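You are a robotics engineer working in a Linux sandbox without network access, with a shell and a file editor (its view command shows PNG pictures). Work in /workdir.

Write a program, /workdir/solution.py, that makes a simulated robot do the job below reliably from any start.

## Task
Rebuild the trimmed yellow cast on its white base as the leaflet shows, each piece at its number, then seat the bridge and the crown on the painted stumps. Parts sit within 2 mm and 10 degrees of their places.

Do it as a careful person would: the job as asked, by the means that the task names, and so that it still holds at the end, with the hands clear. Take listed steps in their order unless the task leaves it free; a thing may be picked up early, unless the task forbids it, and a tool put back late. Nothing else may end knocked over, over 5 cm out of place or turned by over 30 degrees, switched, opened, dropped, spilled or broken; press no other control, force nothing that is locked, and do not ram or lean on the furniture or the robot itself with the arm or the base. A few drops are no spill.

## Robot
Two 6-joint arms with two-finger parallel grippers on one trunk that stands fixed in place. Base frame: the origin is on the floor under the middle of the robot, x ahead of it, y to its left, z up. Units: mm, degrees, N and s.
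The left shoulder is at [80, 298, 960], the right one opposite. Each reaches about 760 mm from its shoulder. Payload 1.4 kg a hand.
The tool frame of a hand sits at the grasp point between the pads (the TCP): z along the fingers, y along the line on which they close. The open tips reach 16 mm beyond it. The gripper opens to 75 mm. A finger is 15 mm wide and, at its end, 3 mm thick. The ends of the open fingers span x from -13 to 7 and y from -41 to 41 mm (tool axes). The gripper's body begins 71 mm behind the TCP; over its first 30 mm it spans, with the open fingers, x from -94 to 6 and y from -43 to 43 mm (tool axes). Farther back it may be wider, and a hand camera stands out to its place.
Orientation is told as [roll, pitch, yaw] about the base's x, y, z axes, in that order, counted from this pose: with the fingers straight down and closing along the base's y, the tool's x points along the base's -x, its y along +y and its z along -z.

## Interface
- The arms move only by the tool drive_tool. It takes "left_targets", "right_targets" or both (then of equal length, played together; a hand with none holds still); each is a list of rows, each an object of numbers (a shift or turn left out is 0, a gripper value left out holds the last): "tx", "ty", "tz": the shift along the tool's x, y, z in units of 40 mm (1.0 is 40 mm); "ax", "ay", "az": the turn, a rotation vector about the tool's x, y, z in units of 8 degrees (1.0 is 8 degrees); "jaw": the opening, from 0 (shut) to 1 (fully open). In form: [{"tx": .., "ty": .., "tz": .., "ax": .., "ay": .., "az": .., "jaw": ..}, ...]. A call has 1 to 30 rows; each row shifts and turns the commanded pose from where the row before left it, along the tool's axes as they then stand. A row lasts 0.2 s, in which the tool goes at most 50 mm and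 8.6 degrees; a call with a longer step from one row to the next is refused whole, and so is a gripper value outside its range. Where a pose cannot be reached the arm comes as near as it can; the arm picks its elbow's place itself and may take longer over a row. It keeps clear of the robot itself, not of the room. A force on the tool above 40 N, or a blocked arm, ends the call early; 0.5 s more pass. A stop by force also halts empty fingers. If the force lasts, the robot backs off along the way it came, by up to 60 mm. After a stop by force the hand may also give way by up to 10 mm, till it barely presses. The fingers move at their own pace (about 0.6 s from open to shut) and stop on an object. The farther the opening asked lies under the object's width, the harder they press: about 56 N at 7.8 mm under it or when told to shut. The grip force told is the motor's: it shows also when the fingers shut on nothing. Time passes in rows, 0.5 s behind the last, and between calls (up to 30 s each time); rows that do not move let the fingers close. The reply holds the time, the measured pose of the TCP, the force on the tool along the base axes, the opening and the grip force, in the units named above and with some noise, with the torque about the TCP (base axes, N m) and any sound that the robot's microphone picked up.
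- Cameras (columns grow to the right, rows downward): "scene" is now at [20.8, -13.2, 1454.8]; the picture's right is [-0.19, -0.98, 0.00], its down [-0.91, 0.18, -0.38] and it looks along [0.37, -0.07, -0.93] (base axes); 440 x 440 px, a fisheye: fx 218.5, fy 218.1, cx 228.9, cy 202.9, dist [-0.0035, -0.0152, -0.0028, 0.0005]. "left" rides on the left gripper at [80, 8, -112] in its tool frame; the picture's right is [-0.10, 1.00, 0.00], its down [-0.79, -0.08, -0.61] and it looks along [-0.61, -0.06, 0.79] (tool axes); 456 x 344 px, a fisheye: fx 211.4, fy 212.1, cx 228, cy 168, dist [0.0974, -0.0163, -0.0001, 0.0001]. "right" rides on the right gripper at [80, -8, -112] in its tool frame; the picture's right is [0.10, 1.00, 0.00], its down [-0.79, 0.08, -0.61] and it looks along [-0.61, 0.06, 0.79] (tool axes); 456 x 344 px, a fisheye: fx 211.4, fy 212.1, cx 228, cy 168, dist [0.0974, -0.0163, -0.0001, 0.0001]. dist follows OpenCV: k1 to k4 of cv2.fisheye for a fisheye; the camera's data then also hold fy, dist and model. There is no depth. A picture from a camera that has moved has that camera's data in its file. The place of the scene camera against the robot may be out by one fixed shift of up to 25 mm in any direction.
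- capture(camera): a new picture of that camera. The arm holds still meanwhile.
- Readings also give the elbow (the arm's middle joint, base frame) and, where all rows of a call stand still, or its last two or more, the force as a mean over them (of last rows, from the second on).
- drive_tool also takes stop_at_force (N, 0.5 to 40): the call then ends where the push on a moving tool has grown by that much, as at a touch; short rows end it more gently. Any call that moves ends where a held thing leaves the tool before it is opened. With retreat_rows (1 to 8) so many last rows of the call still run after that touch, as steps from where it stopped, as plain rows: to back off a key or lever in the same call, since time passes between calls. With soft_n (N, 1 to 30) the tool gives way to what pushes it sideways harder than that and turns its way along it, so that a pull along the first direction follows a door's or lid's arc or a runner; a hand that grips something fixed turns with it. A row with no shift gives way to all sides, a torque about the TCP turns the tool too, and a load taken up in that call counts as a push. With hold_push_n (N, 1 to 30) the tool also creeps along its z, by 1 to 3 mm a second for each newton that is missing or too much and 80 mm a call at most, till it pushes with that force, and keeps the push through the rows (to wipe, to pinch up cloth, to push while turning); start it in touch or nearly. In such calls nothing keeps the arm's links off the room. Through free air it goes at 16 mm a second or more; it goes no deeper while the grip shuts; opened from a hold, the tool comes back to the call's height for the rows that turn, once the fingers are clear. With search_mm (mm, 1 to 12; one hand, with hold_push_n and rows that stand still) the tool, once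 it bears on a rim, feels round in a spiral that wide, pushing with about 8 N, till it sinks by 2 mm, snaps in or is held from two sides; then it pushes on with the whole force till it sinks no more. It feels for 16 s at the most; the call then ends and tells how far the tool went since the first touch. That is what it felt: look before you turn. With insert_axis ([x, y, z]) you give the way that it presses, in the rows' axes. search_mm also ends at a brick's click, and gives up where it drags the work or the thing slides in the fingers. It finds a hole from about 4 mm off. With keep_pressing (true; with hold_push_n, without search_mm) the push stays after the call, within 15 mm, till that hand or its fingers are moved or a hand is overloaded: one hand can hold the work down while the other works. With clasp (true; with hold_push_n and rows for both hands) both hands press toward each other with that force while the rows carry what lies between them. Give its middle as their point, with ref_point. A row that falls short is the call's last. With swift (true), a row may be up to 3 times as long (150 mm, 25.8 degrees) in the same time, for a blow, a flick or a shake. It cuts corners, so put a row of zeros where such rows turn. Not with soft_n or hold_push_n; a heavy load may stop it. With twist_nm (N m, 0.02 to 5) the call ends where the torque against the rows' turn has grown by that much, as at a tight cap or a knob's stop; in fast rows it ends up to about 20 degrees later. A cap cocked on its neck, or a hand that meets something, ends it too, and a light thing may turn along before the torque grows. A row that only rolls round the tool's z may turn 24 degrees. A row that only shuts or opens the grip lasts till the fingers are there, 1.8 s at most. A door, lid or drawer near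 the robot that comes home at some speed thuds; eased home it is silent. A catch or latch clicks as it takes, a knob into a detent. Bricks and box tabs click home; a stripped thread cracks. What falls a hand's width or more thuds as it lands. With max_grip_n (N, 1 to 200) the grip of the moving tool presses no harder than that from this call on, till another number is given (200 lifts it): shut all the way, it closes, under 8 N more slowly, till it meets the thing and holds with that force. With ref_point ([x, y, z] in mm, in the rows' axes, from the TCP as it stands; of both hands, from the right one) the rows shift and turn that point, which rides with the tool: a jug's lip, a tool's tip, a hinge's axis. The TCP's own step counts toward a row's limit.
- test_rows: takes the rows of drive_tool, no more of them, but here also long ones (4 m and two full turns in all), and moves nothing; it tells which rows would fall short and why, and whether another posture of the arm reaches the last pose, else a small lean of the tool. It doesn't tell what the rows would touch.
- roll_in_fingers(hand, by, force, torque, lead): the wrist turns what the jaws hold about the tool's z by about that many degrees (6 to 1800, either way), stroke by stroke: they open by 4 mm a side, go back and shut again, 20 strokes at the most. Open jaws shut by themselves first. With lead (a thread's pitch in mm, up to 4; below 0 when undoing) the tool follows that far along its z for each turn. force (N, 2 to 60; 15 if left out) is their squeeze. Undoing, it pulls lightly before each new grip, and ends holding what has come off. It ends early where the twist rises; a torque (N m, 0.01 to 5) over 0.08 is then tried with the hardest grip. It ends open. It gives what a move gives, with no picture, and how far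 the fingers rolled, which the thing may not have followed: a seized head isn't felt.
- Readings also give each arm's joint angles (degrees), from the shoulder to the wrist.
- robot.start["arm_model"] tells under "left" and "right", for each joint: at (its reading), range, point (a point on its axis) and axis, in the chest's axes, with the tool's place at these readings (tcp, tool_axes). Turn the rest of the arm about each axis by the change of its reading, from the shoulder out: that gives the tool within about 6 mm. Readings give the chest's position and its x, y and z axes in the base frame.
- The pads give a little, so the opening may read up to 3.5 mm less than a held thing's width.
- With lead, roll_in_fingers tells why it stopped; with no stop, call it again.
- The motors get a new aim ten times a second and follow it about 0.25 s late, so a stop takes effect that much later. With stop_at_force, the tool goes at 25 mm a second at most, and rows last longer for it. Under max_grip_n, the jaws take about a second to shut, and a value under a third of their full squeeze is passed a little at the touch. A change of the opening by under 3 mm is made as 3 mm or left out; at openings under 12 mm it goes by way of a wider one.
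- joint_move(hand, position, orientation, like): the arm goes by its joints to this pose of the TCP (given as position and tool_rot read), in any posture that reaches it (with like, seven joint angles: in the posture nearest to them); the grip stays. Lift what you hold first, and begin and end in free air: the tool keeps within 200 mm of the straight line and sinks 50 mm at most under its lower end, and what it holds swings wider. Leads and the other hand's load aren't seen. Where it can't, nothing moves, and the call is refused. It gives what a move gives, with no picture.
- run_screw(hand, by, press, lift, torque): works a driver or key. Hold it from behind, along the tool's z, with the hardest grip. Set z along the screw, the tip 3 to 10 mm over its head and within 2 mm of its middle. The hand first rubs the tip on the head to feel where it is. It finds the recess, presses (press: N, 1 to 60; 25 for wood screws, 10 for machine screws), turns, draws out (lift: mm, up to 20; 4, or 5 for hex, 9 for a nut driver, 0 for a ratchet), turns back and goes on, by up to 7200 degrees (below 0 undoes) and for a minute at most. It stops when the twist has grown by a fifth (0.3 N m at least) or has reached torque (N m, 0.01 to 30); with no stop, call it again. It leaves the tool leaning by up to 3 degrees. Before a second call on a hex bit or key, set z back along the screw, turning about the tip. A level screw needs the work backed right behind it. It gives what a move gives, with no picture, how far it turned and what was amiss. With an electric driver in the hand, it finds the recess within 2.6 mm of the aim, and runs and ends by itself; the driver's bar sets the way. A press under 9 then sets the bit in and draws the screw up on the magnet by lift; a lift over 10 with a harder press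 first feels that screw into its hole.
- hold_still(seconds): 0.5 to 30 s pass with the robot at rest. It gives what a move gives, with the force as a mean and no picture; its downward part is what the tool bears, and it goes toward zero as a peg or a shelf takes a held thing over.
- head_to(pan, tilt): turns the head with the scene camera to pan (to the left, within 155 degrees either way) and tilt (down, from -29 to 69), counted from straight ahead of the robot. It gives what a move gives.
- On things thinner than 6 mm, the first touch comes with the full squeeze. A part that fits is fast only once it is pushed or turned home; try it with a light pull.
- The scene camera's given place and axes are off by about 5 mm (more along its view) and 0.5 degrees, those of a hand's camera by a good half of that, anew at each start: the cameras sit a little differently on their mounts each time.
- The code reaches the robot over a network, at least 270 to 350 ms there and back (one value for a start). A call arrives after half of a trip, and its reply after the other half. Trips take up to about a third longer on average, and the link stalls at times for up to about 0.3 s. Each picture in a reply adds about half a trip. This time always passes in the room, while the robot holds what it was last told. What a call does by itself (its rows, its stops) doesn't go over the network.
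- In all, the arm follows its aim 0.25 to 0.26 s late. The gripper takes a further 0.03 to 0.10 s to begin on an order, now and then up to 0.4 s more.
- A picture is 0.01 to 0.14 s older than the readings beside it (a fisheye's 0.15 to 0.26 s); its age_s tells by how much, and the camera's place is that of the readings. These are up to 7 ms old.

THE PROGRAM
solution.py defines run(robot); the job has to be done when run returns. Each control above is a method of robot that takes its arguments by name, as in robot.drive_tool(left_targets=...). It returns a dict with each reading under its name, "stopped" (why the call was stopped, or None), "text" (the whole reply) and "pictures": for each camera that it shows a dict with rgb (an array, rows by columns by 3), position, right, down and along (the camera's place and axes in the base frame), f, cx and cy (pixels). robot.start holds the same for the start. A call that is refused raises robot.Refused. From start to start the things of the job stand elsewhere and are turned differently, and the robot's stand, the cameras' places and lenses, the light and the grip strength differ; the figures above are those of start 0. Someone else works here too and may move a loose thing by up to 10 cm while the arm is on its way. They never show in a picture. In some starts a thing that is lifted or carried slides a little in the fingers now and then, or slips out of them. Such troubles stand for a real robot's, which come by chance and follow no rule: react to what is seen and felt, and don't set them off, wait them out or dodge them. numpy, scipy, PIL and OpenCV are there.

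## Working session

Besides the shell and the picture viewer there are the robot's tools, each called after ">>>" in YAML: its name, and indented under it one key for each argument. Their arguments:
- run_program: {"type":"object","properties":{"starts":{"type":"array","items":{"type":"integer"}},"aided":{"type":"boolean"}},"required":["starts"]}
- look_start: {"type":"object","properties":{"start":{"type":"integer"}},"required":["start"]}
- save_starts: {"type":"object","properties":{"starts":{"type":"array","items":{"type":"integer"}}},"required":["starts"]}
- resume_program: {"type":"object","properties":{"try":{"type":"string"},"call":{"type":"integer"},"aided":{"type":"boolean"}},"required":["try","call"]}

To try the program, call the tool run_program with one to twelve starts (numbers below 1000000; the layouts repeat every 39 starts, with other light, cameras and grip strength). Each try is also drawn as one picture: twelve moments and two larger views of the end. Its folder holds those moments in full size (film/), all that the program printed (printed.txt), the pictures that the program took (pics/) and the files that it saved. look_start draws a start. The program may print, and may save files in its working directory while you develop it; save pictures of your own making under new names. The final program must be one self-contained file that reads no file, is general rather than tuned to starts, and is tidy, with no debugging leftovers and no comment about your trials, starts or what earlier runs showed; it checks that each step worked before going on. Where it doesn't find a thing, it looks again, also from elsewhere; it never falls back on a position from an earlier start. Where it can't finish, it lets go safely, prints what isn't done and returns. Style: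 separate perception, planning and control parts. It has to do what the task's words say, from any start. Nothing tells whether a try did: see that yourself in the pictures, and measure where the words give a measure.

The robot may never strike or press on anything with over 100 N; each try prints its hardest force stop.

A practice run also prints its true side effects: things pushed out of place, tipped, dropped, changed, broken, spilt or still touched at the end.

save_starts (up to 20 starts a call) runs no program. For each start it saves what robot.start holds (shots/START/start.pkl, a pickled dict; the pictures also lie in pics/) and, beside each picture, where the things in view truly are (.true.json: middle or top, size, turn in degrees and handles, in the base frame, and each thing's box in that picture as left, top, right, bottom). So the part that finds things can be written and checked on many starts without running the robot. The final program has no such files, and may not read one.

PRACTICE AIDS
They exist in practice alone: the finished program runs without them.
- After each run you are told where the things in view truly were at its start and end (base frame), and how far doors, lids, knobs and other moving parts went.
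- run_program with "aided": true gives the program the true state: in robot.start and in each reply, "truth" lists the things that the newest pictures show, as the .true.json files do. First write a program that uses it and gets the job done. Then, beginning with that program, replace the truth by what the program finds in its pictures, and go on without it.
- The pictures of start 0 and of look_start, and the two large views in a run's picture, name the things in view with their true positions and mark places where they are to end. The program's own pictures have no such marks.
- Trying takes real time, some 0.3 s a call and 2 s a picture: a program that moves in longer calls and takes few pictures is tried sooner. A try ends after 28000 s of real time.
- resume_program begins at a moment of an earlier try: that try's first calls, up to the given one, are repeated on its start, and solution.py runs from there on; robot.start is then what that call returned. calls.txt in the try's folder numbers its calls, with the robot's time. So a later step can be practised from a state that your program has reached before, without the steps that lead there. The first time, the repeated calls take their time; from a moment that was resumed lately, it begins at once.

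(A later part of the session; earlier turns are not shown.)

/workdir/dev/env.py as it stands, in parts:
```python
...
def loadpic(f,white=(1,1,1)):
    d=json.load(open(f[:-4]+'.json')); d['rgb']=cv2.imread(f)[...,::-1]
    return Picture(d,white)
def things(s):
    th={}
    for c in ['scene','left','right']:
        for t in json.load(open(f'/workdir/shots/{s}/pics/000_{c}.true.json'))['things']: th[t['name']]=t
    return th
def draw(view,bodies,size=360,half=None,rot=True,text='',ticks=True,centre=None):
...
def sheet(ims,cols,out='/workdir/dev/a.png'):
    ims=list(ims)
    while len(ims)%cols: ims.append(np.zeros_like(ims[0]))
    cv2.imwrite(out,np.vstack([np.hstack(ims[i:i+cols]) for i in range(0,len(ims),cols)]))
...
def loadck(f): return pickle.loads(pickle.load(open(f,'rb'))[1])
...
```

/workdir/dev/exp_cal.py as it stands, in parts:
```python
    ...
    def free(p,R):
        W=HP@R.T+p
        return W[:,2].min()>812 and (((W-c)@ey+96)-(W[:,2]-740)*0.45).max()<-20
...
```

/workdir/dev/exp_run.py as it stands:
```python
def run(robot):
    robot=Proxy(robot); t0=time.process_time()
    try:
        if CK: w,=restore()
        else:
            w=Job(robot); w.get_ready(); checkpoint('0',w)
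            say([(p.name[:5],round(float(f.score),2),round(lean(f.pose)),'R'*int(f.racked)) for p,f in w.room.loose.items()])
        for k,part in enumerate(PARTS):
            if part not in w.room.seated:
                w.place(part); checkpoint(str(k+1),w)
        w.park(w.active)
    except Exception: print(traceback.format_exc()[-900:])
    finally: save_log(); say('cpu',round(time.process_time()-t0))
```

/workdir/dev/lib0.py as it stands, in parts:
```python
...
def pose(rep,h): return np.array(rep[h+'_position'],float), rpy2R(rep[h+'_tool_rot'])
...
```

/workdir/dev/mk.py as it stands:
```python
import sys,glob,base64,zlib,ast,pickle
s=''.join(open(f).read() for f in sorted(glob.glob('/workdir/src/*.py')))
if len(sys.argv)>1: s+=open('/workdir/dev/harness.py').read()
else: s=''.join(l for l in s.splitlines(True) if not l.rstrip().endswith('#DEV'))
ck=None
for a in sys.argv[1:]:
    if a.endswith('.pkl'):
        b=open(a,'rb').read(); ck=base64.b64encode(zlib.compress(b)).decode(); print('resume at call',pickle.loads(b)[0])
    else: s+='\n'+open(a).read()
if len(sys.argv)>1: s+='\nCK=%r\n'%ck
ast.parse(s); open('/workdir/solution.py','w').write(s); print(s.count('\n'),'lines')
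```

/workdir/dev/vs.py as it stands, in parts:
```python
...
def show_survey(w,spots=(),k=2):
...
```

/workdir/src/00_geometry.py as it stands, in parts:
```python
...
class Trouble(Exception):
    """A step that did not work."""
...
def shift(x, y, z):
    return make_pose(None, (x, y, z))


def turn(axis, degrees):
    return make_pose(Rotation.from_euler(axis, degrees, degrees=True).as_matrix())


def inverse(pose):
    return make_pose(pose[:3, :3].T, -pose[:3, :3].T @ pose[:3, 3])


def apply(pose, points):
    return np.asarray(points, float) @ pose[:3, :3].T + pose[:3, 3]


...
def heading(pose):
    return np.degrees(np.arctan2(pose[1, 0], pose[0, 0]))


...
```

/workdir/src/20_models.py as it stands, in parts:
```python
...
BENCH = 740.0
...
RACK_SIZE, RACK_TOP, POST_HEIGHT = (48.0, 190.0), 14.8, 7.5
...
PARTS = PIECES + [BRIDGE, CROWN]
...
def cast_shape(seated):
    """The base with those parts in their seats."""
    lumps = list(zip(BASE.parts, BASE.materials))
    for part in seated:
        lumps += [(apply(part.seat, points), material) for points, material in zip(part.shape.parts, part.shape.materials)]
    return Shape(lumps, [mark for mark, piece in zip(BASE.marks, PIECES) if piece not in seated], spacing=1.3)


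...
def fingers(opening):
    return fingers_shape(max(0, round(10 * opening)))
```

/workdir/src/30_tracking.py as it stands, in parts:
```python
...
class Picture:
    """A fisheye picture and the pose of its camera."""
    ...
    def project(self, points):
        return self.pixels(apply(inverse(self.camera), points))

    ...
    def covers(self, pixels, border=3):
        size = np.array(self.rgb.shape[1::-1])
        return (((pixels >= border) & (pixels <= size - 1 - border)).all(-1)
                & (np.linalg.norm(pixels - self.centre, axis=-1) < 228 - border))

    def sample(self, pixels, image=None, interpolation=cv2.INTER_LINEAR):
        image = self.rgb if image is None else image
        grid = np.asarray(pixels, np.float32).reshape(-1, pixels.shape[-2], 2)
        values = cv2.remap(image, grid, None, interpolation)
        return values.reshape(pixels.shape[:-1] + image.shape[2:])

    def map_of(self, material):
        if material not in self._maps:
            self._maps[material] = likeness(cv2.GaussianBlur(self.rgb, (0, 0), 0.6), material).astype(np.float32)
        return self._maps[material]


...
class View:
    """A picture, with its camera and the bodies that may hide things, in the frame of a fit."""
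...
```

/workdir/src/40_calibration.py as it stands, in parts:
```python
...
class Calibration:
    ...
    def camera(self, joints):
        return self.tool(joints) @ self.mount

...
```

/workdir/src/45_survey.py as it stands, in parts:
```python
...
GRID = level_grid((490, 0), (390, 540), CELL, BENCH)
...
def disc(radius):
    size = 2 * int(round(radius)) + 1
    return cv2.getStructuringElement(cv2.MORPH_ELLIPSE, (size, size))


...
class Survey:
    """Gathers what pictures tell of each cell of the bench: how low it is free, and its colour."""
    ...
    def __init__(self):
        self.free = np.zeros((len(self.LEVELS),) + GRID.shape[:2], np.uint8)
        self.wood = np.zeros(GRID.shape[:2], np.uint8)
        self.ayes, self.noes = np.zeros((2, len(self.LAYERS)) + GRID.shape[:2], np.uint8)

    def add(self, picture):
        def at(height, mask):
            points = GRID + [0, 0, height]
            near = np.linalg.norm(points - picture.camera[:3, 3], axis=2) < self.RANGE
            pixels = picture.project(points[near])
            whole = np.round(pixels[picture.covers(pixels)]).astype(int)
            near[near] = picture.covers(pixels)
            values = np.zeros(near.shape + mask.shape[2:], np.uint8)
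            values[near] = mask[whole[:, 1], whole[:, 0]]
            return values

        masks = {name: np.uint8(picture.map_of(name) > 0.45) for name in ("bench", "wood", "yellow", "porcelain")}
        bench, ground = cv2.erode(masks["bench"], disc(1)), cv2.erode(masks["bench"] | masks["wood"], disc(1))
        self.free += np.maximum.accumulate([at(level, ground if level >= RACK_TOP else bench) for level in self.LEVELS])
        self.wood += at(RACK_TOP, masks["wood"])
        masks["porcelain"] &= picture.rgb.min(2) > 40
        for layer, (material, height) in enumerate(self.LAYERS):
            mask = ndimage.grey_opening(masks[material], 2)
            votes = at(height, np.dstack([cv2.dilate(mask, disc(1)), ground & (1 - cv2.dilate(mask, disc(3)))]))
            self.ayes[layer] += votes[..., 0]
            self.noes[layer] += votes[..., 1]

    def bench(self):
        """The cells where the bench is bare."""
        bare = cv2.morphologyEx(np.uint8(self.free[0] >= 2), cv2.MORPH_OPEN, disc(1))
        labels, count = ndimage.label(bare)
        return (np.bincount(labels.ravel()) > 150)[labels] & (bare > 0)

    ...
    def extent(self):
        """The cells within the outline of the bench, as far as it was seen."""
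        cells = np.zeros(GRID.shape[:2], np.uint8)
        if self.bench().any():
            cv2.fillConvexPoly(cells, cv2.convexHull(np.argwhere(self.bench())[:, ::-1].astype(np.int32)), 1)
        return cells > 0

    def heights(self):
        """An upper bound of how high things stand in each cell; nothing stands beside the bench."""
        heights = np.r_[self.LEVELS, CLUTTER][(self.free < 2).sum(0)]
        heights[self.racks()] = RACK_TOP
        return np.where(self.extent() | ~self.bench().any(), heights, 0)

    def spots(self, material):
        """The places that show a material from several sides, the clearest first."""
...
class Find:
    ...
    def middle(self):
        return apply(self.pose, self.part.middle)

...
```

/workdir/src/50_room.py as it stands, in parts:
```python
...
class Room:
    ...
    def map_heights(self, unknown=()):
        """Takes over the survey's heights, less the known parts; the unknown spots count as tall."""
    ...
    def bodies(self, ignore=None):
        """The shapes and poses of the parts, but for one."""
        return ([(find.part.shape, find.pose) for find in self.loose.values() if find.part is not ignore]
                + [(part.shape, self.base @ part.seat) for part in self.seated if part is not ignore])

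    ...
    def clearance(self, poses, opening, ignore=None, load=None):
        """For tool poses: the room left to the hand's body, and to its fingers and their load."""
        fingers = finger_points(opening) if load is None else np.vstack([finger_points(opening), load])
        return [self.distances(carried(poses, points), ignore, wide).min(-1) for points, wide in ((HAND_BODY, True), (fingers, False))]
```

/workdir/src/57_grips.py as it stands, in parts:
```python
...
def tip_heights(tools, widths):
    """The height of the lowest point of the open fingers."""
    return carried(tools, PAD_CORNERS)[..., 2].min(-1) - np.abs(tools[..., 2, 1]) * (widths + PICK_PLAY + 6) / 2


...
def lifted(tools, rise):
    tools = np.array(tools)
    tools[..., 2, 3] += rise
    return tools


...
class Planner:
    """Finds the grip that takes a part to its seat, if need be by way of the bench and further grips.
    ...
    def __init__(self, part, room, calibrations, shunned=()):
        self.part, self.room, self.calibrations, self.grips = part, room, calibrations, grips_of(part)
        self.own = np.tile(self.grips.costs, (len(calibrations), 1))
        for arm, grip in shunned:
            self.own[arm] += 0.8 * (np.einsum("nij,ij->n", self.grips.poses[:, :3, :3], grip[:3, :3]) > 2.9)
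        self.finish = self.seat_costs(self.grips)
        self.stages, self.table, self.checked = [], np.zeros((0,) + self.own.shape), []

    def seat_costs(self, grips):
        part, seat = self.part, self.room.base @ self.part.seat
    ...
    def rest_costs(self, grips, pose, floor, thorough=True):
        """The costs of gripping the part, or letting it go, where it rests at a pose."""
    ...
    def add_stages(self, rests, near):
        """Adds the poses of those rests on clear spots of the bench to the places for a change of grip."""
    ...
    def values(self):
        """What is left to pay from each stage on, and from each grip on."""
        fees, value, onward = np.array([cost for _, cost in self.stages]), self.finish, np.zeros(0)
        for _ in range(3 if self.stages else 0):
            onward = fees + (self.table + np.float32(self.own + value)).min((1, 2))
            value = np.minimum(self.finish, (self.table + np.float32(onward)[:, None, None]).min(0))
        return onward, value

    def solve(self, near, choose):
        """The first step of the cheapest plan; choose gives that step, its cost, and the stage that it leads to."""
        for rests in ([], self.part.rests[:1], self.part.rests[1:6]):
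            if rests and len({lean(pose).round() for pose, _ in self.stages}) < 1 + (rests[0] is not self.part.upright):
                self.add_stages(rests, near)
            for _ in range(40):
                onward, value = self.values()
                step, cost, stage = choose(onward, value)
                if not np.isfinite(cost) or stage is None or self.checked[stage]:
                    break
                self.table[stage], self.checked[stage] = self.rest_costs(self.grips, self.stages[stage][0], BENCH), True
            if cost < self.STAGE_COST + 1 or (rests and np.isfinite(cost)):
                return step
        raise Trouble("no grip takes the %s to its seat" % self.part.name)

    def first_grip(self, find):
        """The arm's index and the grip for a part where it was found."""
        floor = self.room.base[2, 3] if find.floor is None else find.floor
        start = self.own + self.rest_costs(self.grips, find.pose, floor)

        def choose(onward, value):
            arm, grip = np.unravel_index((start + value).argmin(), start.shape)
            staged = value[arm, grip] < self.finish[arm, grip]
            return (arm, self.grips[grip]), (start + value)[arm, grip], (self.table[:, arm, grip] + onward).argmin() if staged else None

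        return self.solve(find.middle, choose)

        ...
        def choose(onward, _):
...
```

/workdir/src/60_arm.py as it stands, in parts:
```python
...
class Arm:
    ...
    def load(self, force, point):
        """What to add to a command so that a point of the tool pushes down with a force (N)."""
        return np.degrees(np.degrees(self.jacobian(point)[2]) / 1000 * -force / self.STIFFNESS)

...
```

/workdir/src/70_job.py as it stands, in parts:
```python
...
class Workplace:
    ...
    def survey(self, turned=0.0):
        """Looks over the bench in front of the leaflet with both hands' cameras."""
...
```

View /workdir/dev/a.png

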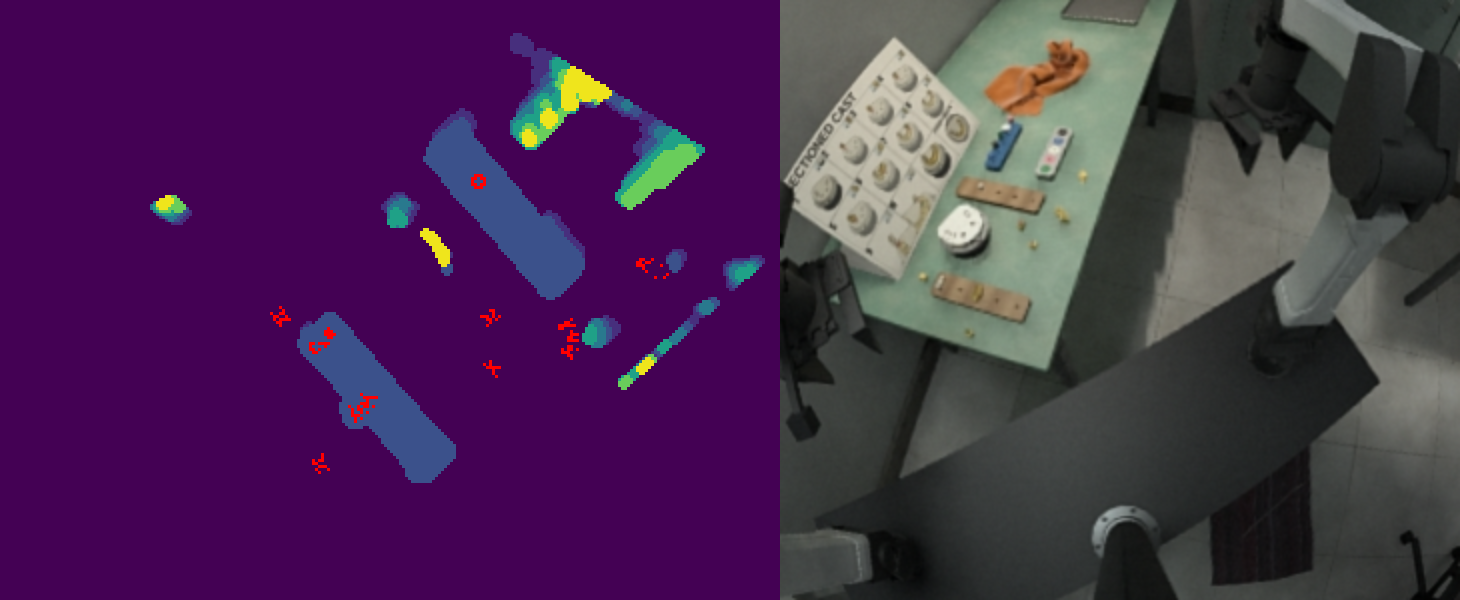

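```bash
cd /workdir && python - <<'E'
import re
f='src/57_grips.py'; s=open(f).read()
s=s.replace('''        self.stages, self.table, self.checked = [], np.zeros((0,) + self.own.shape), []
''','''        self.stages, self.table, self.checked = [], np.zeros((0,) + self.own.shape), []
        self.unused_rests = [part.rests[:1], part.rests[1:6]]
''')
old=s[s.index('        for rests in ([], self.part.rests[:1]'):s.index('    def first_grip')]
new='''        while True:
            for _ in range(40):
                onward, value = self.values()
                step, cost, stage = choose(onward, value)
                if not np.isfinite(cost) or stage is None or self.checked[stage]:
                    break
                self.table[stage], self.checked[stage] = self.rest_costs(self.grips, self.stages[stage][0], BENCH), True
            if cost < (np.inf if self.stages or not self.unused_rests else self.STAGE_COST + 1):
                return step
            if not self.unused_rests:
                raise Trouble("no grip takes the %s to its seat" % self.part.name)
            self.add_stages(self.unused_rests.pop(0), near)

'''
s=s.replace(old,new); open(f,'w').write(s)
E
python dev/t_plan.py | tail -4; python dev/mk.py dev/exp_run.py
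cat > dev/sv.py <<'E'
exec(open('/workdir/dev/env.py').read())
def logview(e):
    d=json.load(open('/workdir/shots/0/pics/000_left.json')); d['rgb']=cv2.imdecode(e['rgb'],1); p=Picture(d)
    p.focal,p.centre,p.distortion,p.camera,p.joints,p.opening=e['focal'],e['centre'],e['dist'],e['camera'],e['joints'],e['opening']
    return View(p,p.camera,[(fingers(e['opening']),e['tool'])])
def shots(d,lo=0,hi=1e9,what=None):
    return [e for e in pickle.load(open(d+'/log.pkl','rb')) if e['kind']=='shot' and lo<=e['call']<=hi and (what is None or e['what'] in what)]
def tile(e,size=300,half=50):
    v=logview(e); bodies=[(p.shape,T) for p,T in e['parts']]
    if e.get('cast') is not None: bodies.append((cast_shape(tuple(e['seated'])),e['cast']))
    c=v.picture.project(apply(e['parts'][0][1],e['parts'][0][0].middle)) if e['parts'] else None
    own=v.others; ims=None
    v.others=own+bodies[1:]+bodies[:1]
    return draw(v,bodies+own,size,half if c is not None else None,text='%d %s %s'%(e['call'],e['what'],' '.join('%.2f'%e[k] for k in('score','support') if k in e)),ticks=False,centre=c)
if __name__=='__main__':
    d=glob.glob('/workdir/runs/%s*'%sys.argv[1])[0]; a=sys.argv[2:]
    E=shots(d,int(a[0]) if a else 0,int(a[1]) if len(a)>1 else 1e9,a[2].split(',') if len(a)>2 and a[2]!='-' else None)
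    n=int(a[3]) if len(a)>3 else 15
    E=[E[k] for k in np.unique(np.linspace(0,len(E)-1,n).round().astype(int))]
    sheet([tile(e,half=float(a[4]) if len(a)>4 else 50) for e in E],min(5,len(E)))
E
```

```text
green die | arm1 tilt -29 c0.8 seat tilt -29 0.1s
molar piece | arm1 tilt -6 c0.3 stage [458. -82.] lean 90 tilt -6 | arm0 tilt -45 c0.7 stage [415.  87.] lean 0 tilt 45 | arm1 tilt -29 c0.6 seat tilt -29 3.0s
bridge | arm0 tilt -7 c0.4 stage [416.  87.] lean 0 tilt -7 | arm0 tilt 14 c-0.0 seat tilt 14 1.4s
crown | arm1 tilt -37 c0.0 stage [451. -75.] lean 0 tilt -37 | arm1 tilt -22 c0.3 seat tilt -22 0.5s
2420 lines
```

>>> run_program:
  starts: [5]
  aided: true

```text
start 5: the program ran to its end; ended at 366 s after 120 calls; force stops 0; side effects: none; picture: runs/022_start5/film.png
truly, at the start (base frame, mm): white cast base middle [467.0, 113.0, 767.0], turned -132.0 degrees; red die middle [252.0, 52.0, 754.0], turned -119.0 degrees; gap piece middle [420.0, 264.0, 751.0], turned 113.0 degrees; blue die middle [467.0, 228.0, 754.0], turned 32.0 degrees; short front piece middle [358.0, 145.0, 760.0], turned -45.0 degrees; long front piece middle [535.0, -156.0, 755.0], turned 154.0 degrees; green die middle [378.0, 60.0, 754.0], turned 174.0 degrees; molar piece middle [447.0, 14.0, 745.0], turned 144.0 degrees; porcelain bridge middle [410.0, 200.0, 766.0], turned -45.0 degrees; wooden die rack middle [357.0, 145.0, 753.0], turned -45.0 degrees; cast leaflet middle [707.0, 167.0, 873.0], turned -44.0 degrees
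truly, at the end (base frame, mm): white cast base middle [467.0, 113.0, 767.0], turned -132.0 degrees; red die middle [252.0, 52.0, 754.0], turned -119.0 degrees; gap piece middle [420.0, 264.0, 751.0], turned 113.0 degrees; blue die middle [467.0, 228.0, 754.0], turned 32.0 degrees; short front piece middle [358.0, 145.0, 760.0], turned -45.0 degrees; long front piece middle [535.0, -156.0, 755.0], turned 154.0 degrees; green die middle [378.0, 60.0, 754.0], turned 174.0 degrees; molar piece middle [447.0, 14.0, 745.0], turned 144.0 degrees; porcelain bridge middle [410.0, 200.0, 766.0], turned -45.0 degrees; wooden die rack middle [357.0, 145.0, 753.0], turned -45.0 degrees; wooden die rack middle [527.0, -25.0, 753.0], turned -45.0 degrees; blue polishing lens middle [650.0, -6.0, 764.0], turned -45.0 degrees; cast leaflet middle [707.0, 167.0, 873.0], turned -44.0 degrees; black sanding drum middle [669.0, -25.0, 767.0], turned -45.0 degrees; bur stand middle [603.0, -130.0, 751.0], turned -45.0 degrees; green polishing cone middle [688.0, -44.0, 770.0], turned -45.0 degrees
CK 0 110
110 [('short', 1.32, 0, 'R'), ('green', 1.32, 0, ''), ('molar', 1.43, 90, ''), ('gap p', 1.45, 0, ''), ('blue ', 1.29, 0, ''), ('red d', 1.28, 0, ''), ('long ', 1.45, 0, ''), ('crown', 1.05, 0, 'R'), ('bridg', 1.06, 0, 'R')]
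Trouble: no grip takes the red die to its seat
Trouble: no grip takes the red die to its seat
Trouble: no grip takes the red die to its seat
Trouble: no grip takes the red die to its seat
Trouble: no grip takes the red die to its seat
Trouble: no grip takes the red die to its seat
Trouble: no grip takes the red die to its seat
Trouble: no grip takes the red die to its seat
Trouble: no grip takes the red die to its seat
Trouble: no grip takes the red die to its seat
Traceback (most recent call last):
  File "solution.py", line 2415, in run
    w.place(part); checkpoint(str(k+1),w)
    ~~~~~~~^^^^^^
  File "solution.py", line 2371, in place
    raise Trouble("the %s could not be seated" % part.name)
<run_path>.Trouble: the red die could not be seated

120 cpu 61
```

```bash
cd /workdir && cat > dev/t.py <<'E'
exec(open('/workdir/dev/vs.py').read().split("if __name__")[0])
w,=loadck('runs/022_start5/ck_0.pkl'); room=w.room
sheet([show_survey(w,(),3)[90:-45,165:-165]],1)
cals=[a.calibration for a in w.arms]; p=PARTS[0]; f=room.loose[p]; pl=Planner(p,room,cals); g=pl.grips
print(f.pose[:3,3],heading(f.pose),'finish',np.isfinite(pl.finish).sum(1),'start',np.isfinite(pl.rest_costs(g,f.pose,f.floor)).sum(1),'quick',np.isfinite(pl.rest_costs(g,f.pose,f.floor,False)).sum(1))
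q=np.isfinite(pl.rest_costs(g,f.pose,f.floor,False)).any(0); tools=f.pose@g.poses
for k in np.flatnonzero(q)[::40]:
    tips=tip_heights(tools[k],g.widths[k])-f.floor
    print('    tips %.1f'%tips,np.round(room.clearance(lifted(tools[k],max(4-tips,0)),g.widths[k]+14,p),1),np.round(room.clearance(lifted(tools[k],30),g.widths[k]+14,p),1))
for p,f in room.loose.items(): print(p.name,f.middle.round(1),round(heading(f.pose)))
print(room.base[:3,3],heading(room.base))
E
python dev/t.py
```

```text
[250.23  54.81 749.8 ] -117.57525565984083 finish [115  12] start [0 0] quick [282 310]
    tips 0.4 [0.9 4. ] [24.9 30.4]
    tips 13.3 [  4.6 -42.2] [ 22.9 -12.2]
    tips 3.3 [ 27.4 -51.3] [ 27.4 -22. ]
    tips 5.8 [ 30.9 -52.2] [ 30.9 -22.2]
    tips 13.0 [ -3.3 -41.8] [ -1.7 -11.8]
    tips 14.3 [-23.3 -44.5] [-20.4 -14.5]
    tips 13.4 [-63.  -44.6] [-63.  -14.6]
    tips 2.3 [-60.6 -54.7] [-51.8 -26.5]
    tips 1.3 [-26.1 -54. ] [-25.  -26.7]
    tips 0.8 [  4.9 -54. ] [  4.9 -27.2]
    tips 5.0 [  6.3 -53.5] [ 36.3 -23.5]
    tips 13.3 [  0.9 -45.5] [ 30.9 -15.5]
short front piece [358.  145.8 760.2] -47
green die [377.4  63.5 753.8] 174
molar piece [447.1  16.6 744.7] 157
gap piece [420.9 266.4 751.2] 113
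blue die [469.9 232.2 753.8] 33
red die [250.3  54.6 753.8] -118
long front piece [ 534.5 -155.6  755.2] 153
crown [554.5   4.1 766.1] -46
bridge [411.2 201.5 766.2] -45
[468.54 114.31 794.  ] -132.45104962991343
```

View /workdir/dev/a.png

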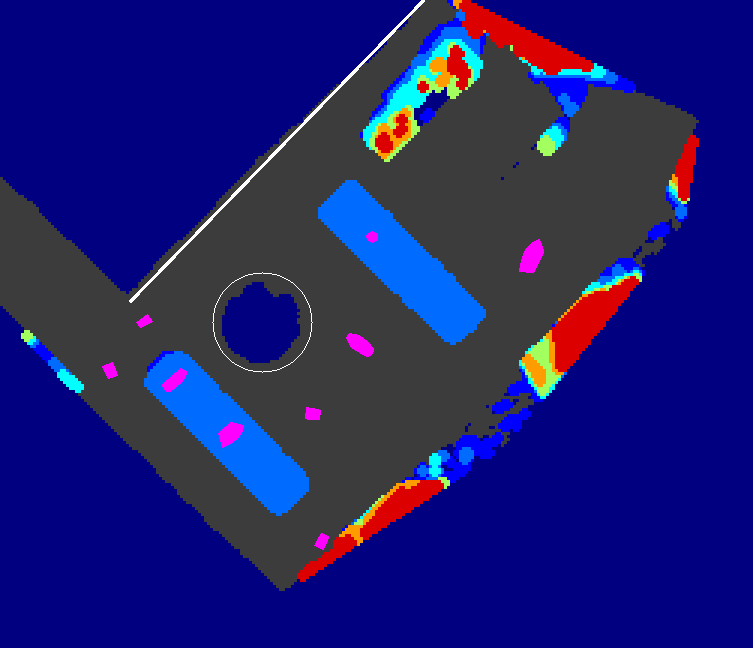

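```bash
cd /workdir && ls runs/022_start5/pics | head -8; cat > dev/rs.py <<'E'
exec(open('/workdir/dev/vs.py').read().split("if __name__")[0])
def runpics(d,w,hi=1e9):
    out=[]
    for f in sorted(glob.glob(d+'/pics/*.png')):
        n,h=f.split('/')[-1][:-4].split('_')
        if h=='scene' or not 0<int(n)<=hi: continue
        c=[a.calibration for a in w.arms if a.hand==h][0]; p=loadpic(f,c.white)
        p.joints=c.kinematics.solve(p.camera@inverse(c.nominal_mount)); p.camera=c.camera(p.joints); p.n=int(n); p.hand=h; out.append(p)
    return out
E
cat > dev/t.py <<'E'
exec(open('/workdir/dev/rs.py').read())
w,=loadck('runs/022_start5/ck_0.pkl'); P=runpics('runs/022_start5',w); print(len(P))
yes=np.zeros(GRID.shape[:2]); cov=yes.copy(); cols=[]
for p in P:
    near=np.linalg.norm(GRID-p.camera[:3,3],axis=2)<340; px=p.project(GRID); near&=p.covers(px)
    b=p.sample(px,p.map_of('bench'))>0.45; c=p.sample(px); near&=c.max(2)>30
    yes+=near&b; cov+=near; cols.append(np.where(near[...,None],c,np.nan))
med=np.nan_to_num(np.nanmedian(cols,0))
a=cv2.applyColorMap(np.uint8(yes/(cov+.5)*255),cv2.COLORMAP_JET); b=np.uint8(np.clip(med*1.4,0,255))[...,::-1]
sheet([cv2.resize(x[::-1,::-1][30:-15,55:-55],None,fx=3,fy=3,interpolation=cv2.INTER_NEAREST) for x in(a,b)],2)
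for s in range(20):
    th=things(s); L=th.get('cast leaflet'); B=th['white cast base']
    if L: 
        F=inverse(shift(*B['centre'])@turn('z',L['yaw']))
        print(s,[(n[:9],*apply(F,t['centre'])[:2].round().astype(int).tolist()) for n,t in th.items() if not any(k in n for k in('die','piece','base','porcel')) or 'rack' in n])
E
python dev/t.py 2>&1 | grep -v Warn
```

```text
000_left.json
000_left.png
000_right.json
000_right.png
000_scene.json
000_scene.png
007_scene.json
007_scene.png
  med=np.nan_to_num(np.nanmedian(cols,0))
46
0 [('wooden di', 122, 53), ('bur stand', 248, -53), ('cast leaf', 75, 262), ('black san', 221, 68)]
1 [('wooden di', -102, -35), ('cast leaf', 69, 227)]
2 [('wooden di', 155, -44), ('bur stand', 284, -52), ('black san', 247, 66), ('cast leaf', 60, 242), ('blue dryi', 274, 67)]
3 [('wooden di', 107, 0), ('cast leaf', 40, 250)]
4 [('wooden di', 126, -56), ('cast leaf', 80, 236)]
5 [('wooden di', -101, -53), ('cast leaf', 135, 206)]
6 [('wooden di', 118, 12), ('cast leaf', 64, 238), ('bur stand', 243, -88)]
8 [('wooden di', 140, -93), ('cast leaf', 42, 232)]
9 [('wooden di', -122, -129), ('bur stand', 254, -120), ('black san', 229, 0), ('white fel', 284, -1), ('blue dryi', 256, 0), ('cast leaf', 66, 185)]
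10 [('wooden di', 133, -106), ('bur stand', 260, -137), ('black san', 243, -14), ('cast leaf', 96, 191), ('blue dryi', 270, -17), ('white fel', 297, -20)]
12 [('wooden di', -135, -86), ('cast leaf', 9, 209)]
14 [('wooden di', 127, -74), ('bur stand', 256, -81), ('black san', 217, 36), ('cast leaf', 55, 198), ('blue dryi', 243, 38)]
15 [('wooden di', 144, 69), ('cast leaf', 74, 343), ('bur stand', 271, 13)]
18 [('wooden di', 113, -50), ('cast leaf', 2, 240), ('bur stand', 240, -53)]
19 [('wooden di', 115, -38), ('cast leaf', 129, 247)]
```

View /workdir/dev/a.png

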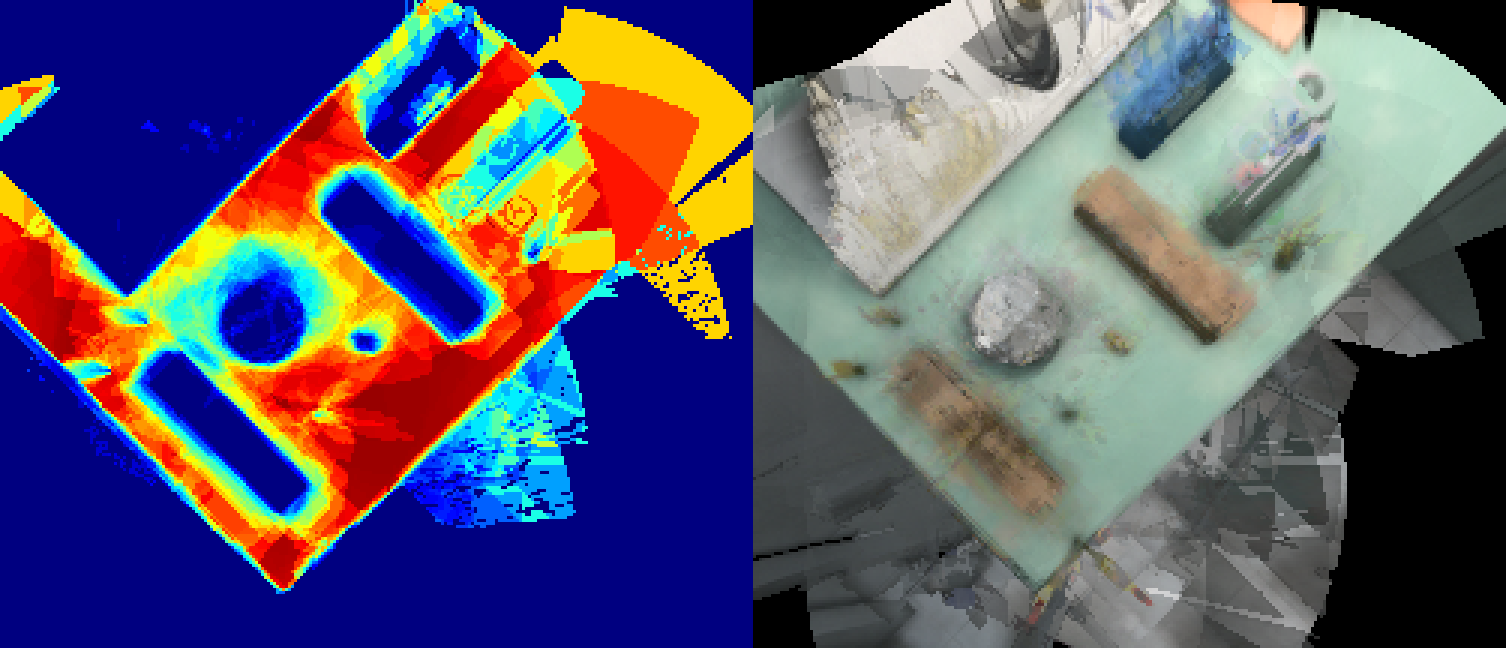

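```bash
cd /workdir && python - <<'E'
f='src/45_survey.py'; s=open(f).read()
s=s.replace('''        self.wood = np.zeros(GRID.shape[:2], np.uint8)
''','''        self.wood, self.seen = np.zeros((2,) + GRID.shape[:2], np.uint8)
''')
s=s.replace('''        bench, ground = cv2.erode''','''        green = picture.rgb[..., 1]
        masks["bench"] &= green > max(50, 0.55 * np.percentile(np.r_[0, green[masks["bench"] > 0]], 80))
        bench, ground = cv2.erode''')
s=s.replace('''        self.wood += at(RACK_TOP, masks["wood"])
''','''        self.wood += at(RACK_TOP, masks["wood"])
        self.seen += at(0, np.uint8(green > 30))
''')
s=s.replace('''        bare = cv2.morphologyEx(np.uint8(self.free[0] >= 2), cv2.MORPH_OPEN, disc(1))
''','''        bare = cv2.morphologyEx(np.uint8(self.free[0] >= np.maximum(2, 0.3 * self.seen)), cv2.MORPH_OPEN, disc(1))
''')
s=s.replace('''        return np.where(self.extent() | ~self.bench().any(), heights, 0)
''','''        return np.where(cv2.erode(np.uint8(self.extent()), disc(4)) | ~self.bench().any(), heights, 0)
''')
s=s.replace('''        return cells > 0

    def heights''','''        return cv2.dilate(cells, disc(1)) > 0

    def heights''')
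open(f,'w').write(s)
E
cat > dev/t.py <<'E'
exec(open('/workdir/dev/rs.py').read())
ims=[]
for d,ck in (('runs/022_start5','ck_0'),):
    w,=loadck(d+'/%s.pkl'%ck); P=runpics(d,w); w.room.survey=Survey()
    for k,p in enumerate(P):
        w.room.survey.add(p)
        if k in(25,len(P)-1):
            w.room.map_heights(); ims.append(show_survey(w,[(m,x) for m in('yellow','porcelain') for x in w.room.survey.spots(m)],3)[90:-45,165:-165])
sheet(ims,2)
E
python dev/t.py
```

```text
(no output)
```

View /workdir/dev/a.png

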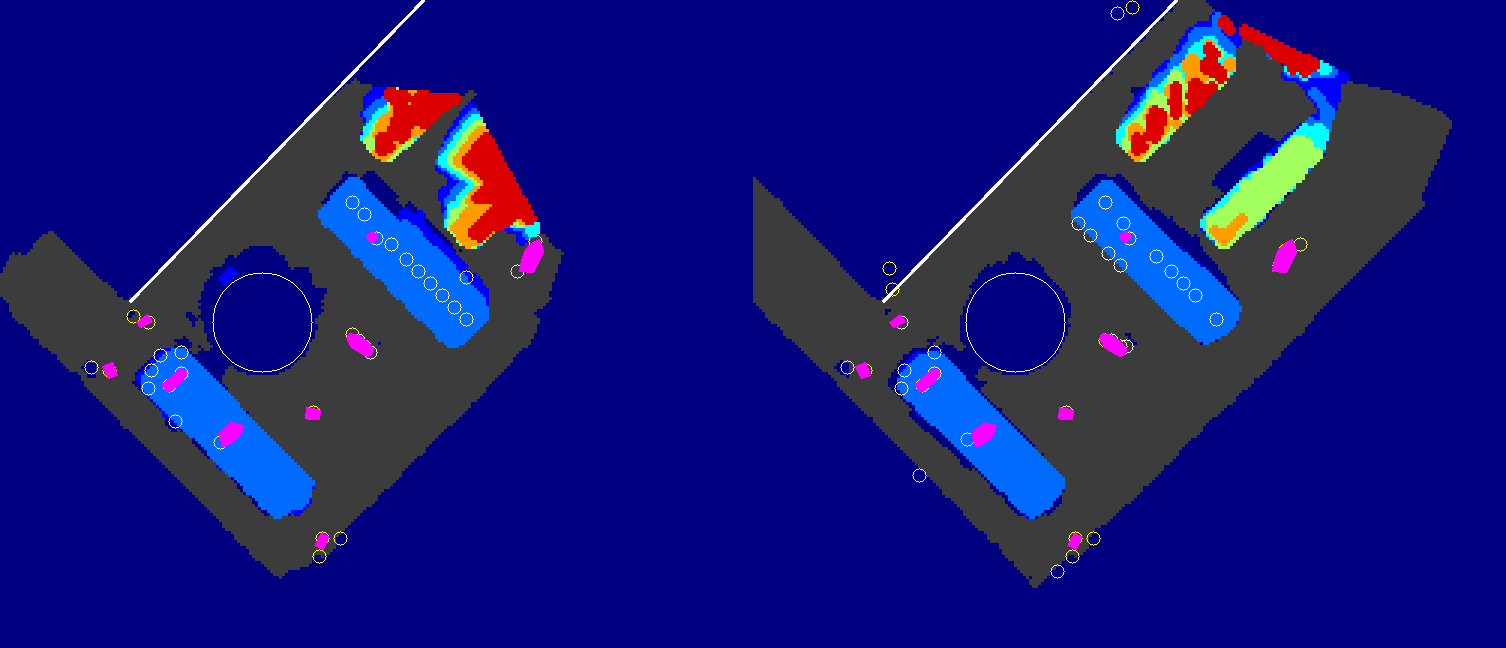

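```bash
cd /workdir && python dev/mk.py dev/exp_run.py
```

```text
2423 lines
```

>>> run_program:
  starts: [5,2]
  aided: true

```text
start 5: the program ran to its end; ended at 2137 s after 915 calls; force stops 0; side effects: none; picture: runs/023_start5/film.png
truly, at the start (base frame, mm): white cast base middle [467.0, 113.0, 767.0], turned -132.0 degrees; red die middle [252.0, 52.0, 754.0], turned -119.0 degrees; gap piece middle [420.0, 264.0, 751.0], turned 113.0 degrees; blue die middle [467.0, 228.0, 754.0], turned 32.0 degrees; short front piece middle [358.0, 145.0, 760.0], turned -45.0 degrees; long front piece middle [535.0, -156.0, 755.0], turned 154.0 degrees; green die middle [378.0, 60.0, 754.0], turned 174.0 degrees; molar piece middle [447.0, 14.0, 745.0], turned 144.0 degrees; porcelain bridge middle [410.0, 200.0, 766.0], turned -45.0 degrees; wooden die rack middle [357.0, 145.0, 753.0], turned -45.0 degrees; cast leaflet middle [707.0, 167.0, 873.0], turned -44.0 degrees
truly, at the end (base frame, mm): white cast base middle [467.0, 113.0, 767.0], turned -132.0 degrees; short front piece middle [459.0, 104.0, 803.0], turned -178.0 degrees; long front piece middle [535.0, -156.0, 755.0], turned 154.0 degrees; green die middle [378.0, 60.0, 754.0], turned 174.0 degrees; molar piece middle [447.0, 14.0, 745.0], turned 144.0 degrees; porcelain bridge middle [410.0, 200.0, 766.0], turned -45.0 degrees; porcelain crown middle [554.0, 2.0, 766.0], turned -45.0 degrees; wooden die rack middle [357.0, 144.0, 753.0], turned -45.0 degrees
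1.42
266 check [0.2 -0.9 1. -2.2 1.5 0.5] 1.4
279 check [0.3 -0.8 1. -2.5 1.1 -0.1] 1.42
281 check [0.2 -0.7 1. -2.4 1.3 0.1] 1.4
Trouble: the red die does not sit right
302 pick red die left tilt -13 off None tries 4 [-0.1 0.97 0.42 0.03 -1.61 -0.84] w 9.6 8.7 sc 1.26
320 in  [0. -0.9 6.2] P[-0.5 -1.1 1.3] P[-0.3 -1.1 1.1] P[-0.6 -1.4 1.3] [-1.4 0.8 -2.5]
325 check [0. -1. 1. -3.1 0.4 -0.9] 1.45
327 check [1.2 -1.7 2. -1.6 0.3 -0.2] 1.41
340 check [-0.1 -0.6 1.1 0.4 1.9 -1.] 1.38
342 check [-0.4 -0.6 0.9 -1.1 0.8 -0.8] 1.39
CK 1 342
357 pick gap piece left tilt 0 off 0.1 tries 2 [-0.37 0.21 -0.5 0.78 0.84 -0.7] w 14.0 13.2 sc 1.19
377 in  [0.8 -0.2 4.6] P[0.5 -0.3 2.6] P[0.8 -0.4 2.7] P[0.6 -0.5 2.5] [-1.1 1.7 1.5]
382 check [0.6 -1. 1. 1. 0.5 1.1] 1.41
384 check [0.5 -0.9 1. 0.6 0.4 1.4] 1.27
398 check [0.3 -0.6 0.7 1. 0.6 1.5] 1.37
CK 2 398
Trouble: the blue die is not where it was
472 pick blue die left tilt -22 off 0.7 tries 1 [-0.35 0.41 0.11 1.52 -2.35 -3.05] w 14.0 13.3 sc 1.13
482 put [0.5 -0.4 1.9 -0.1 -0.1 0.]
504 pick blue die left tilt 0 off 2.3 tries 3 [0.18 0.38 -0.74 0.64 1.38 -0.77] w 14.0 13.2 sc 1.06
530 in  [-0.6 0.1 7.2] P[-0.4 0.4 3.6] P[-0.5 0.3 3.2] P[-0.1 0.1 3.3] [-0.8 -0.2 -0.1]
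535 check [-0.3 0.7 0. -0.8 1.9 -0.1] 1.3
CK 3 535
548 pick short front piece left tilt 0 off 0.6 tries 1 [-0.62 0.89 0.55 -0.73 -0.14 0.35] w 15.2 14.8 sc 1.23
557 put [1.7 -1.3 4.4 -0.3 -0.4 -0.1]
579 pick short front piece left tilt 0 off 3.4 tries 2 [0.44 -0.22 -0.19 1.06 -0.62 0.41] w 15.1 14.1 sc 1.25
601 slid [-5.9 0.5 11.5 -2. 5.8 -0.9]
611 in  [2.4 -1.1 4.7] P[2.4 -1. 2.5] P[2. -0.9 2.] P[2. -0.8 2.1] [-2. -2.3 -1.1] [2.7 -1.6 4.7] [2.5 -1. 0.6] P[1.4 -1.4 0.1] P[1.4 -1.4 0.3] [1.1 -7. 0.8]
616 check [-1.9 1.9 5. -6.7 0.7 2.8] 0.22
618 check [-0.6 0.5 6.5 -1. 1.3 -2.7] 0.17
Trouble: the short front piece does not sit right
Trouble: the short front piece is not to be found
Trouble: no clear way for the left arm
Trouble: no clear way for the left arm
Trouble: no clear way for the left arm
Trouble: no clear way for the left arm
Trouble: no clear way for the left arm
Trouble: no clear way for the left arm
Trouble: no clear way for the left arm
Traceback (most recent call last):
  File "solution.py", line 2418, in run
    w.place(part); checkpoint(str(k+1),w)
    ~~~~~~~^^^^^^
  File "solution.py", line 2374, in place
    raise Trouble("the %s could not be seated" % part.name)
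<run_path>.Trouble: the short front piece could not be seated

915 cpu 144

start 2: the program ran to its end; ended at 1863 s after 710 calls; force stops 0; side effects: none; picture: runs/023_start2/film.png
truly, at the start (base frame, mm): white cast base middle [425.0, 16.0, 767.0], turned -45.0 degrees; red die middle [483.0, 77.0, 754.0], turned -148.0 degrees; gap piece middle [260.0, -79.0, 751.0], turned 46.0 degrees; blue die middle [473.0, -78.0, 754.0], turned -23.0 degrees; short front piece middle [359.0, -52.0, 755.0], turned 0.0 degrees; long front piece middle [394.0, -220.0, 755.0], turned -76.0 degrees; green die middle [270.0, 69.0, 754.0], turned -50.0 degrees; molar piece middle [334.0, -16.0, 745.0], turned -46.0 degrees; porcelain bridge middle [375.0, 94.0, 766.0], turned -45.0 degrees; wooden die rack middle [322.0, 39.0, 753.0], turned -45.0 degrees; wooden die rack middle [491.0, -131.0, 753.0], turned -45.0 degrees; bur stand middle [568.0, -235.0, 751.0], turned -45.0 degrees; black sanding drum middle [634.0, -131.0, 767.0], turned -45.0 degrees; cast leaflet middle [649.0, 126.0, 873.0], turned -50.0 degrees; blue drying rack middle [653.0, -151.0, 749.0], turned -45.0 degrees
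truly, at the end (base frame, mm): white cast base middle [425.0, 16.0, 767.0], turned -45.0 degrees; gap piece middle [410.0, 35.0, 795.0], turned -122.0 degrees; blue die middle [473.0, -78.0, 754.0], turned -23.0 degrees; short front piece middle [359.0, -52.0, 755.0], turned 0.0 degrees; long front piece middle [394.0, -220.0, 755.0], turned -76.0 degrees; green die middle [270.0, 69.0, 754.0], turned -50.0 degrees; molar piece middle [334.0, -16.0, 745.0], turned -46.0 degrees; porcelain bridge middle [375.0, 94.0, 766.0], turned -45.0 degrees; porcelain crown middle [518.0, -104.0, 766.0], turned -45.0 degrees; wooden die rack middle [322.0, 39.0, 753.0], turned -45.0 degrees; wooden die rack middle [491.0, -131.0, 753.0], turned -45.0 degrees
CK 0 113
113 [('short', 1.4, 0, ''), ('blue ', 1.13, 0, ''), ('molar', 1.19, 90, ''), ('red d', 1.2, 0, ''), ('green', 1.23, 0, ''), ('gap p', 1.51, 0, ''), ('long ', 1.43, 0, ''), ('crown', 1.07, 0, 'R'), ('bridg', 1.07, 0, 'R')]
130 pick red die left tilt 0 off 0.2 tries 3 [-1.29 1.34 -0.42 -0.08 1.19 0.43] w 9.7 8.9 sc 1.15
146 slid [-1.4 -0.5 0.6 -0.5 4.8 1.8]
150 in  [0.6 1.4 11.1] [-1.1 0.9 10.8] [0.3 -1.7 1.5] P[0.4 -0.5 -0.8] P[0.3 -0.5 -0.9] [-4.2 0.2 -1.1]
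155 check [-0.3 -1.1 0.5 -3.7 0.5 0.3] 1.33
157 check [-0.6 -0.8 0.4 -2. 0.9 -0.2] 1.32
CK 1 157
Trouble: the fingers do not get to the gap piece
201 pick gap piece left tilt 0 off -4.6 tries 3 [-1.4 1.24 -0.62 1.42 -1.33 0.27] w 14.0 13.2 sc 1.20
226 in  [0.8 -0.8 6.] P[0.2 -0.4 3.1] P[0.1 -0.2 3.] P[-0. -0.1 2.6] [0.7 1.2 -1.1]
231 check [-1.1 1.9 0.7 1.4 -0.3 0.2] 1.46
233 check [-1.9 0.9 0.8 0.4 -0.4 0.3] 1.25
Trouble: the base is not where it was
Trouble: the gap piece is not to be found
Trouble: the gap piece is not to be found
Trouble: no clear way for the left arm
Trouble: no clear way for the left arm
Trouble: no clear way for the left arm
Trouble: no clear way for the left arm
Trouble: no clear way for the left arm
Trouble: no clear way for the left arm
Traceback (most recent call last):
  File "solution.py", line 2418, in run
    w.place(part); checkpoint(str(k+1),w)
    ~~~~~~~^^^^^^
  File "solution.py", line 2374, in place
    raise Trouble("the %s could not be seated" % part.name)
<run_path>.Trouble: the gap piece could not be seated

710 cpu 173
```

```bash
cd /workdir; head -30 runs/023_start5/printed.txt | cut -c1-220; python dev/sv.py 023_start5 0 1e9 check 15 32 2>&1 | tail -3 || true; sed -i 's/int(a\[0\])/float(a[0])/; s/int(a\[1\])/float(a[1])/' dev/sv.py; python dev/sv.py 023_start5 0 1e9 check 15 32
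```

```text
CK 0 110
110 [('green', 1.35, 0, ''), ('molar', 1.44, 90, ''), ('short', 1.38, 0, 'R'), ('gap p', 1.45, 0, ''), ('blue ', 1.29, 0, ''), ('red d', 1.35, 0, ''), ('long ', 1.47, 0, ''), ('bridg', 1.13, 0, 'R'), ('crown', 1.1, 0, 'R
Trouble: the red die is not where it was
187 pick red die left tilt 0 off 2.0 tries 0 [0.46 -0.28 -0.29 0.05 1.98 -1.1] w 14.0 13.3 sc 1.12
203 in  [1.1 -0.1 5.5] P[-0.3 -0.2 0.2] P[-0.3 -0. 0.1] [-0.6 -0.4 -0.6]
208 check [0.7 -1.4 1.3 -2.6 0.8 0.3] 1.44
210 check [0.3 -1.7 2.3 -0.4 1.7 0.3] 1.12
223 check [0.8 -1.3 1.3 -2. 0.9 0.1] 1.43
225 check [0.4 -1. 1. -1.6 1.1 0.4] 1.4
Trouble: the red die does not sit right
238 pick red die left tilt -2 off None tries 2 [-0.43 0.29 0.29 3.4 0.03 3.42] w 9.8 9.0 sc 1.22
258 in  [-0.2 -1. 1.7] P[-0.3 -1.2 0.7] P[-0.4 -1.3 0.3] [1.2 0.5 0.4]
264 check [0.4 -0.9 1.1 -2.5 1. 0.2] 1.42
266 check [0.2 -0.9 1. -2.2 1.5 0.5] 1.4
279 check [0.3 -0.8 1. -2.5 1.1 -0.1] 1.42
281 check [0.2 -0.7 1. -2.4 1.3 0.1] 1.4
Trouble: the red die does not sit right
302 pick red die left tilt -13 off None tries 4 [-0.1 0.97 0.42 0.03 -1.61 -0.84] w 9.6 8.7 sc 1.26
320 in  [0. -0.9 6.2] P[-0.5 -1.1 1.3] P[-0.3 -1.1 1.1] P[-0.6 -1.4 1.3] [-1.4 0.8 -2.5]
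325 check [0. -1. 1. -3.1 0.4 -0.9] 1.45
327 check [1.2 -1.7 2. -1.6 0.3 -0.2] 1.41
340 check [-0.1 -0.6 1.1 0.4 1.9 -1.] 1.38
342 check [-0.4 -0.6 0.9 -1.1 0.8 -0.8] 1.39
CK 1 342
357 pick gap piece left tilt 0 off 0.1 tries 2 [-0.37 0.21 -0.5 0.78 0.84 -0.7] w 14.0 13.2 sc 1.19
377 in  [0.8 -0.2 4.6] P[0.5 -0.3 2.6] P[0.8 -0.4 2.7] P[0.6 -0.5 2.5] [-1.1 1.7 1.5]
382 check [0.6 -1. 1. 1. 0.5 1.1] 1.41
384 check [0.5 -0.9 1. 0.6 0.4 1.4] 1.27
398 check [0.3 -0.6 0.7 1. 0.6 1.5] 1.37
CK 2 398
    E=shots(d,int(a[0]) if a else 0,int(a[1]) if len(a)>1 else 1e9,a[2].split(',') if len(a)>2 and a[2]!='-' else None)
                                    ~~~^^^^^^
ValueError: invalid literal for int() with base 10: '1e9'
```

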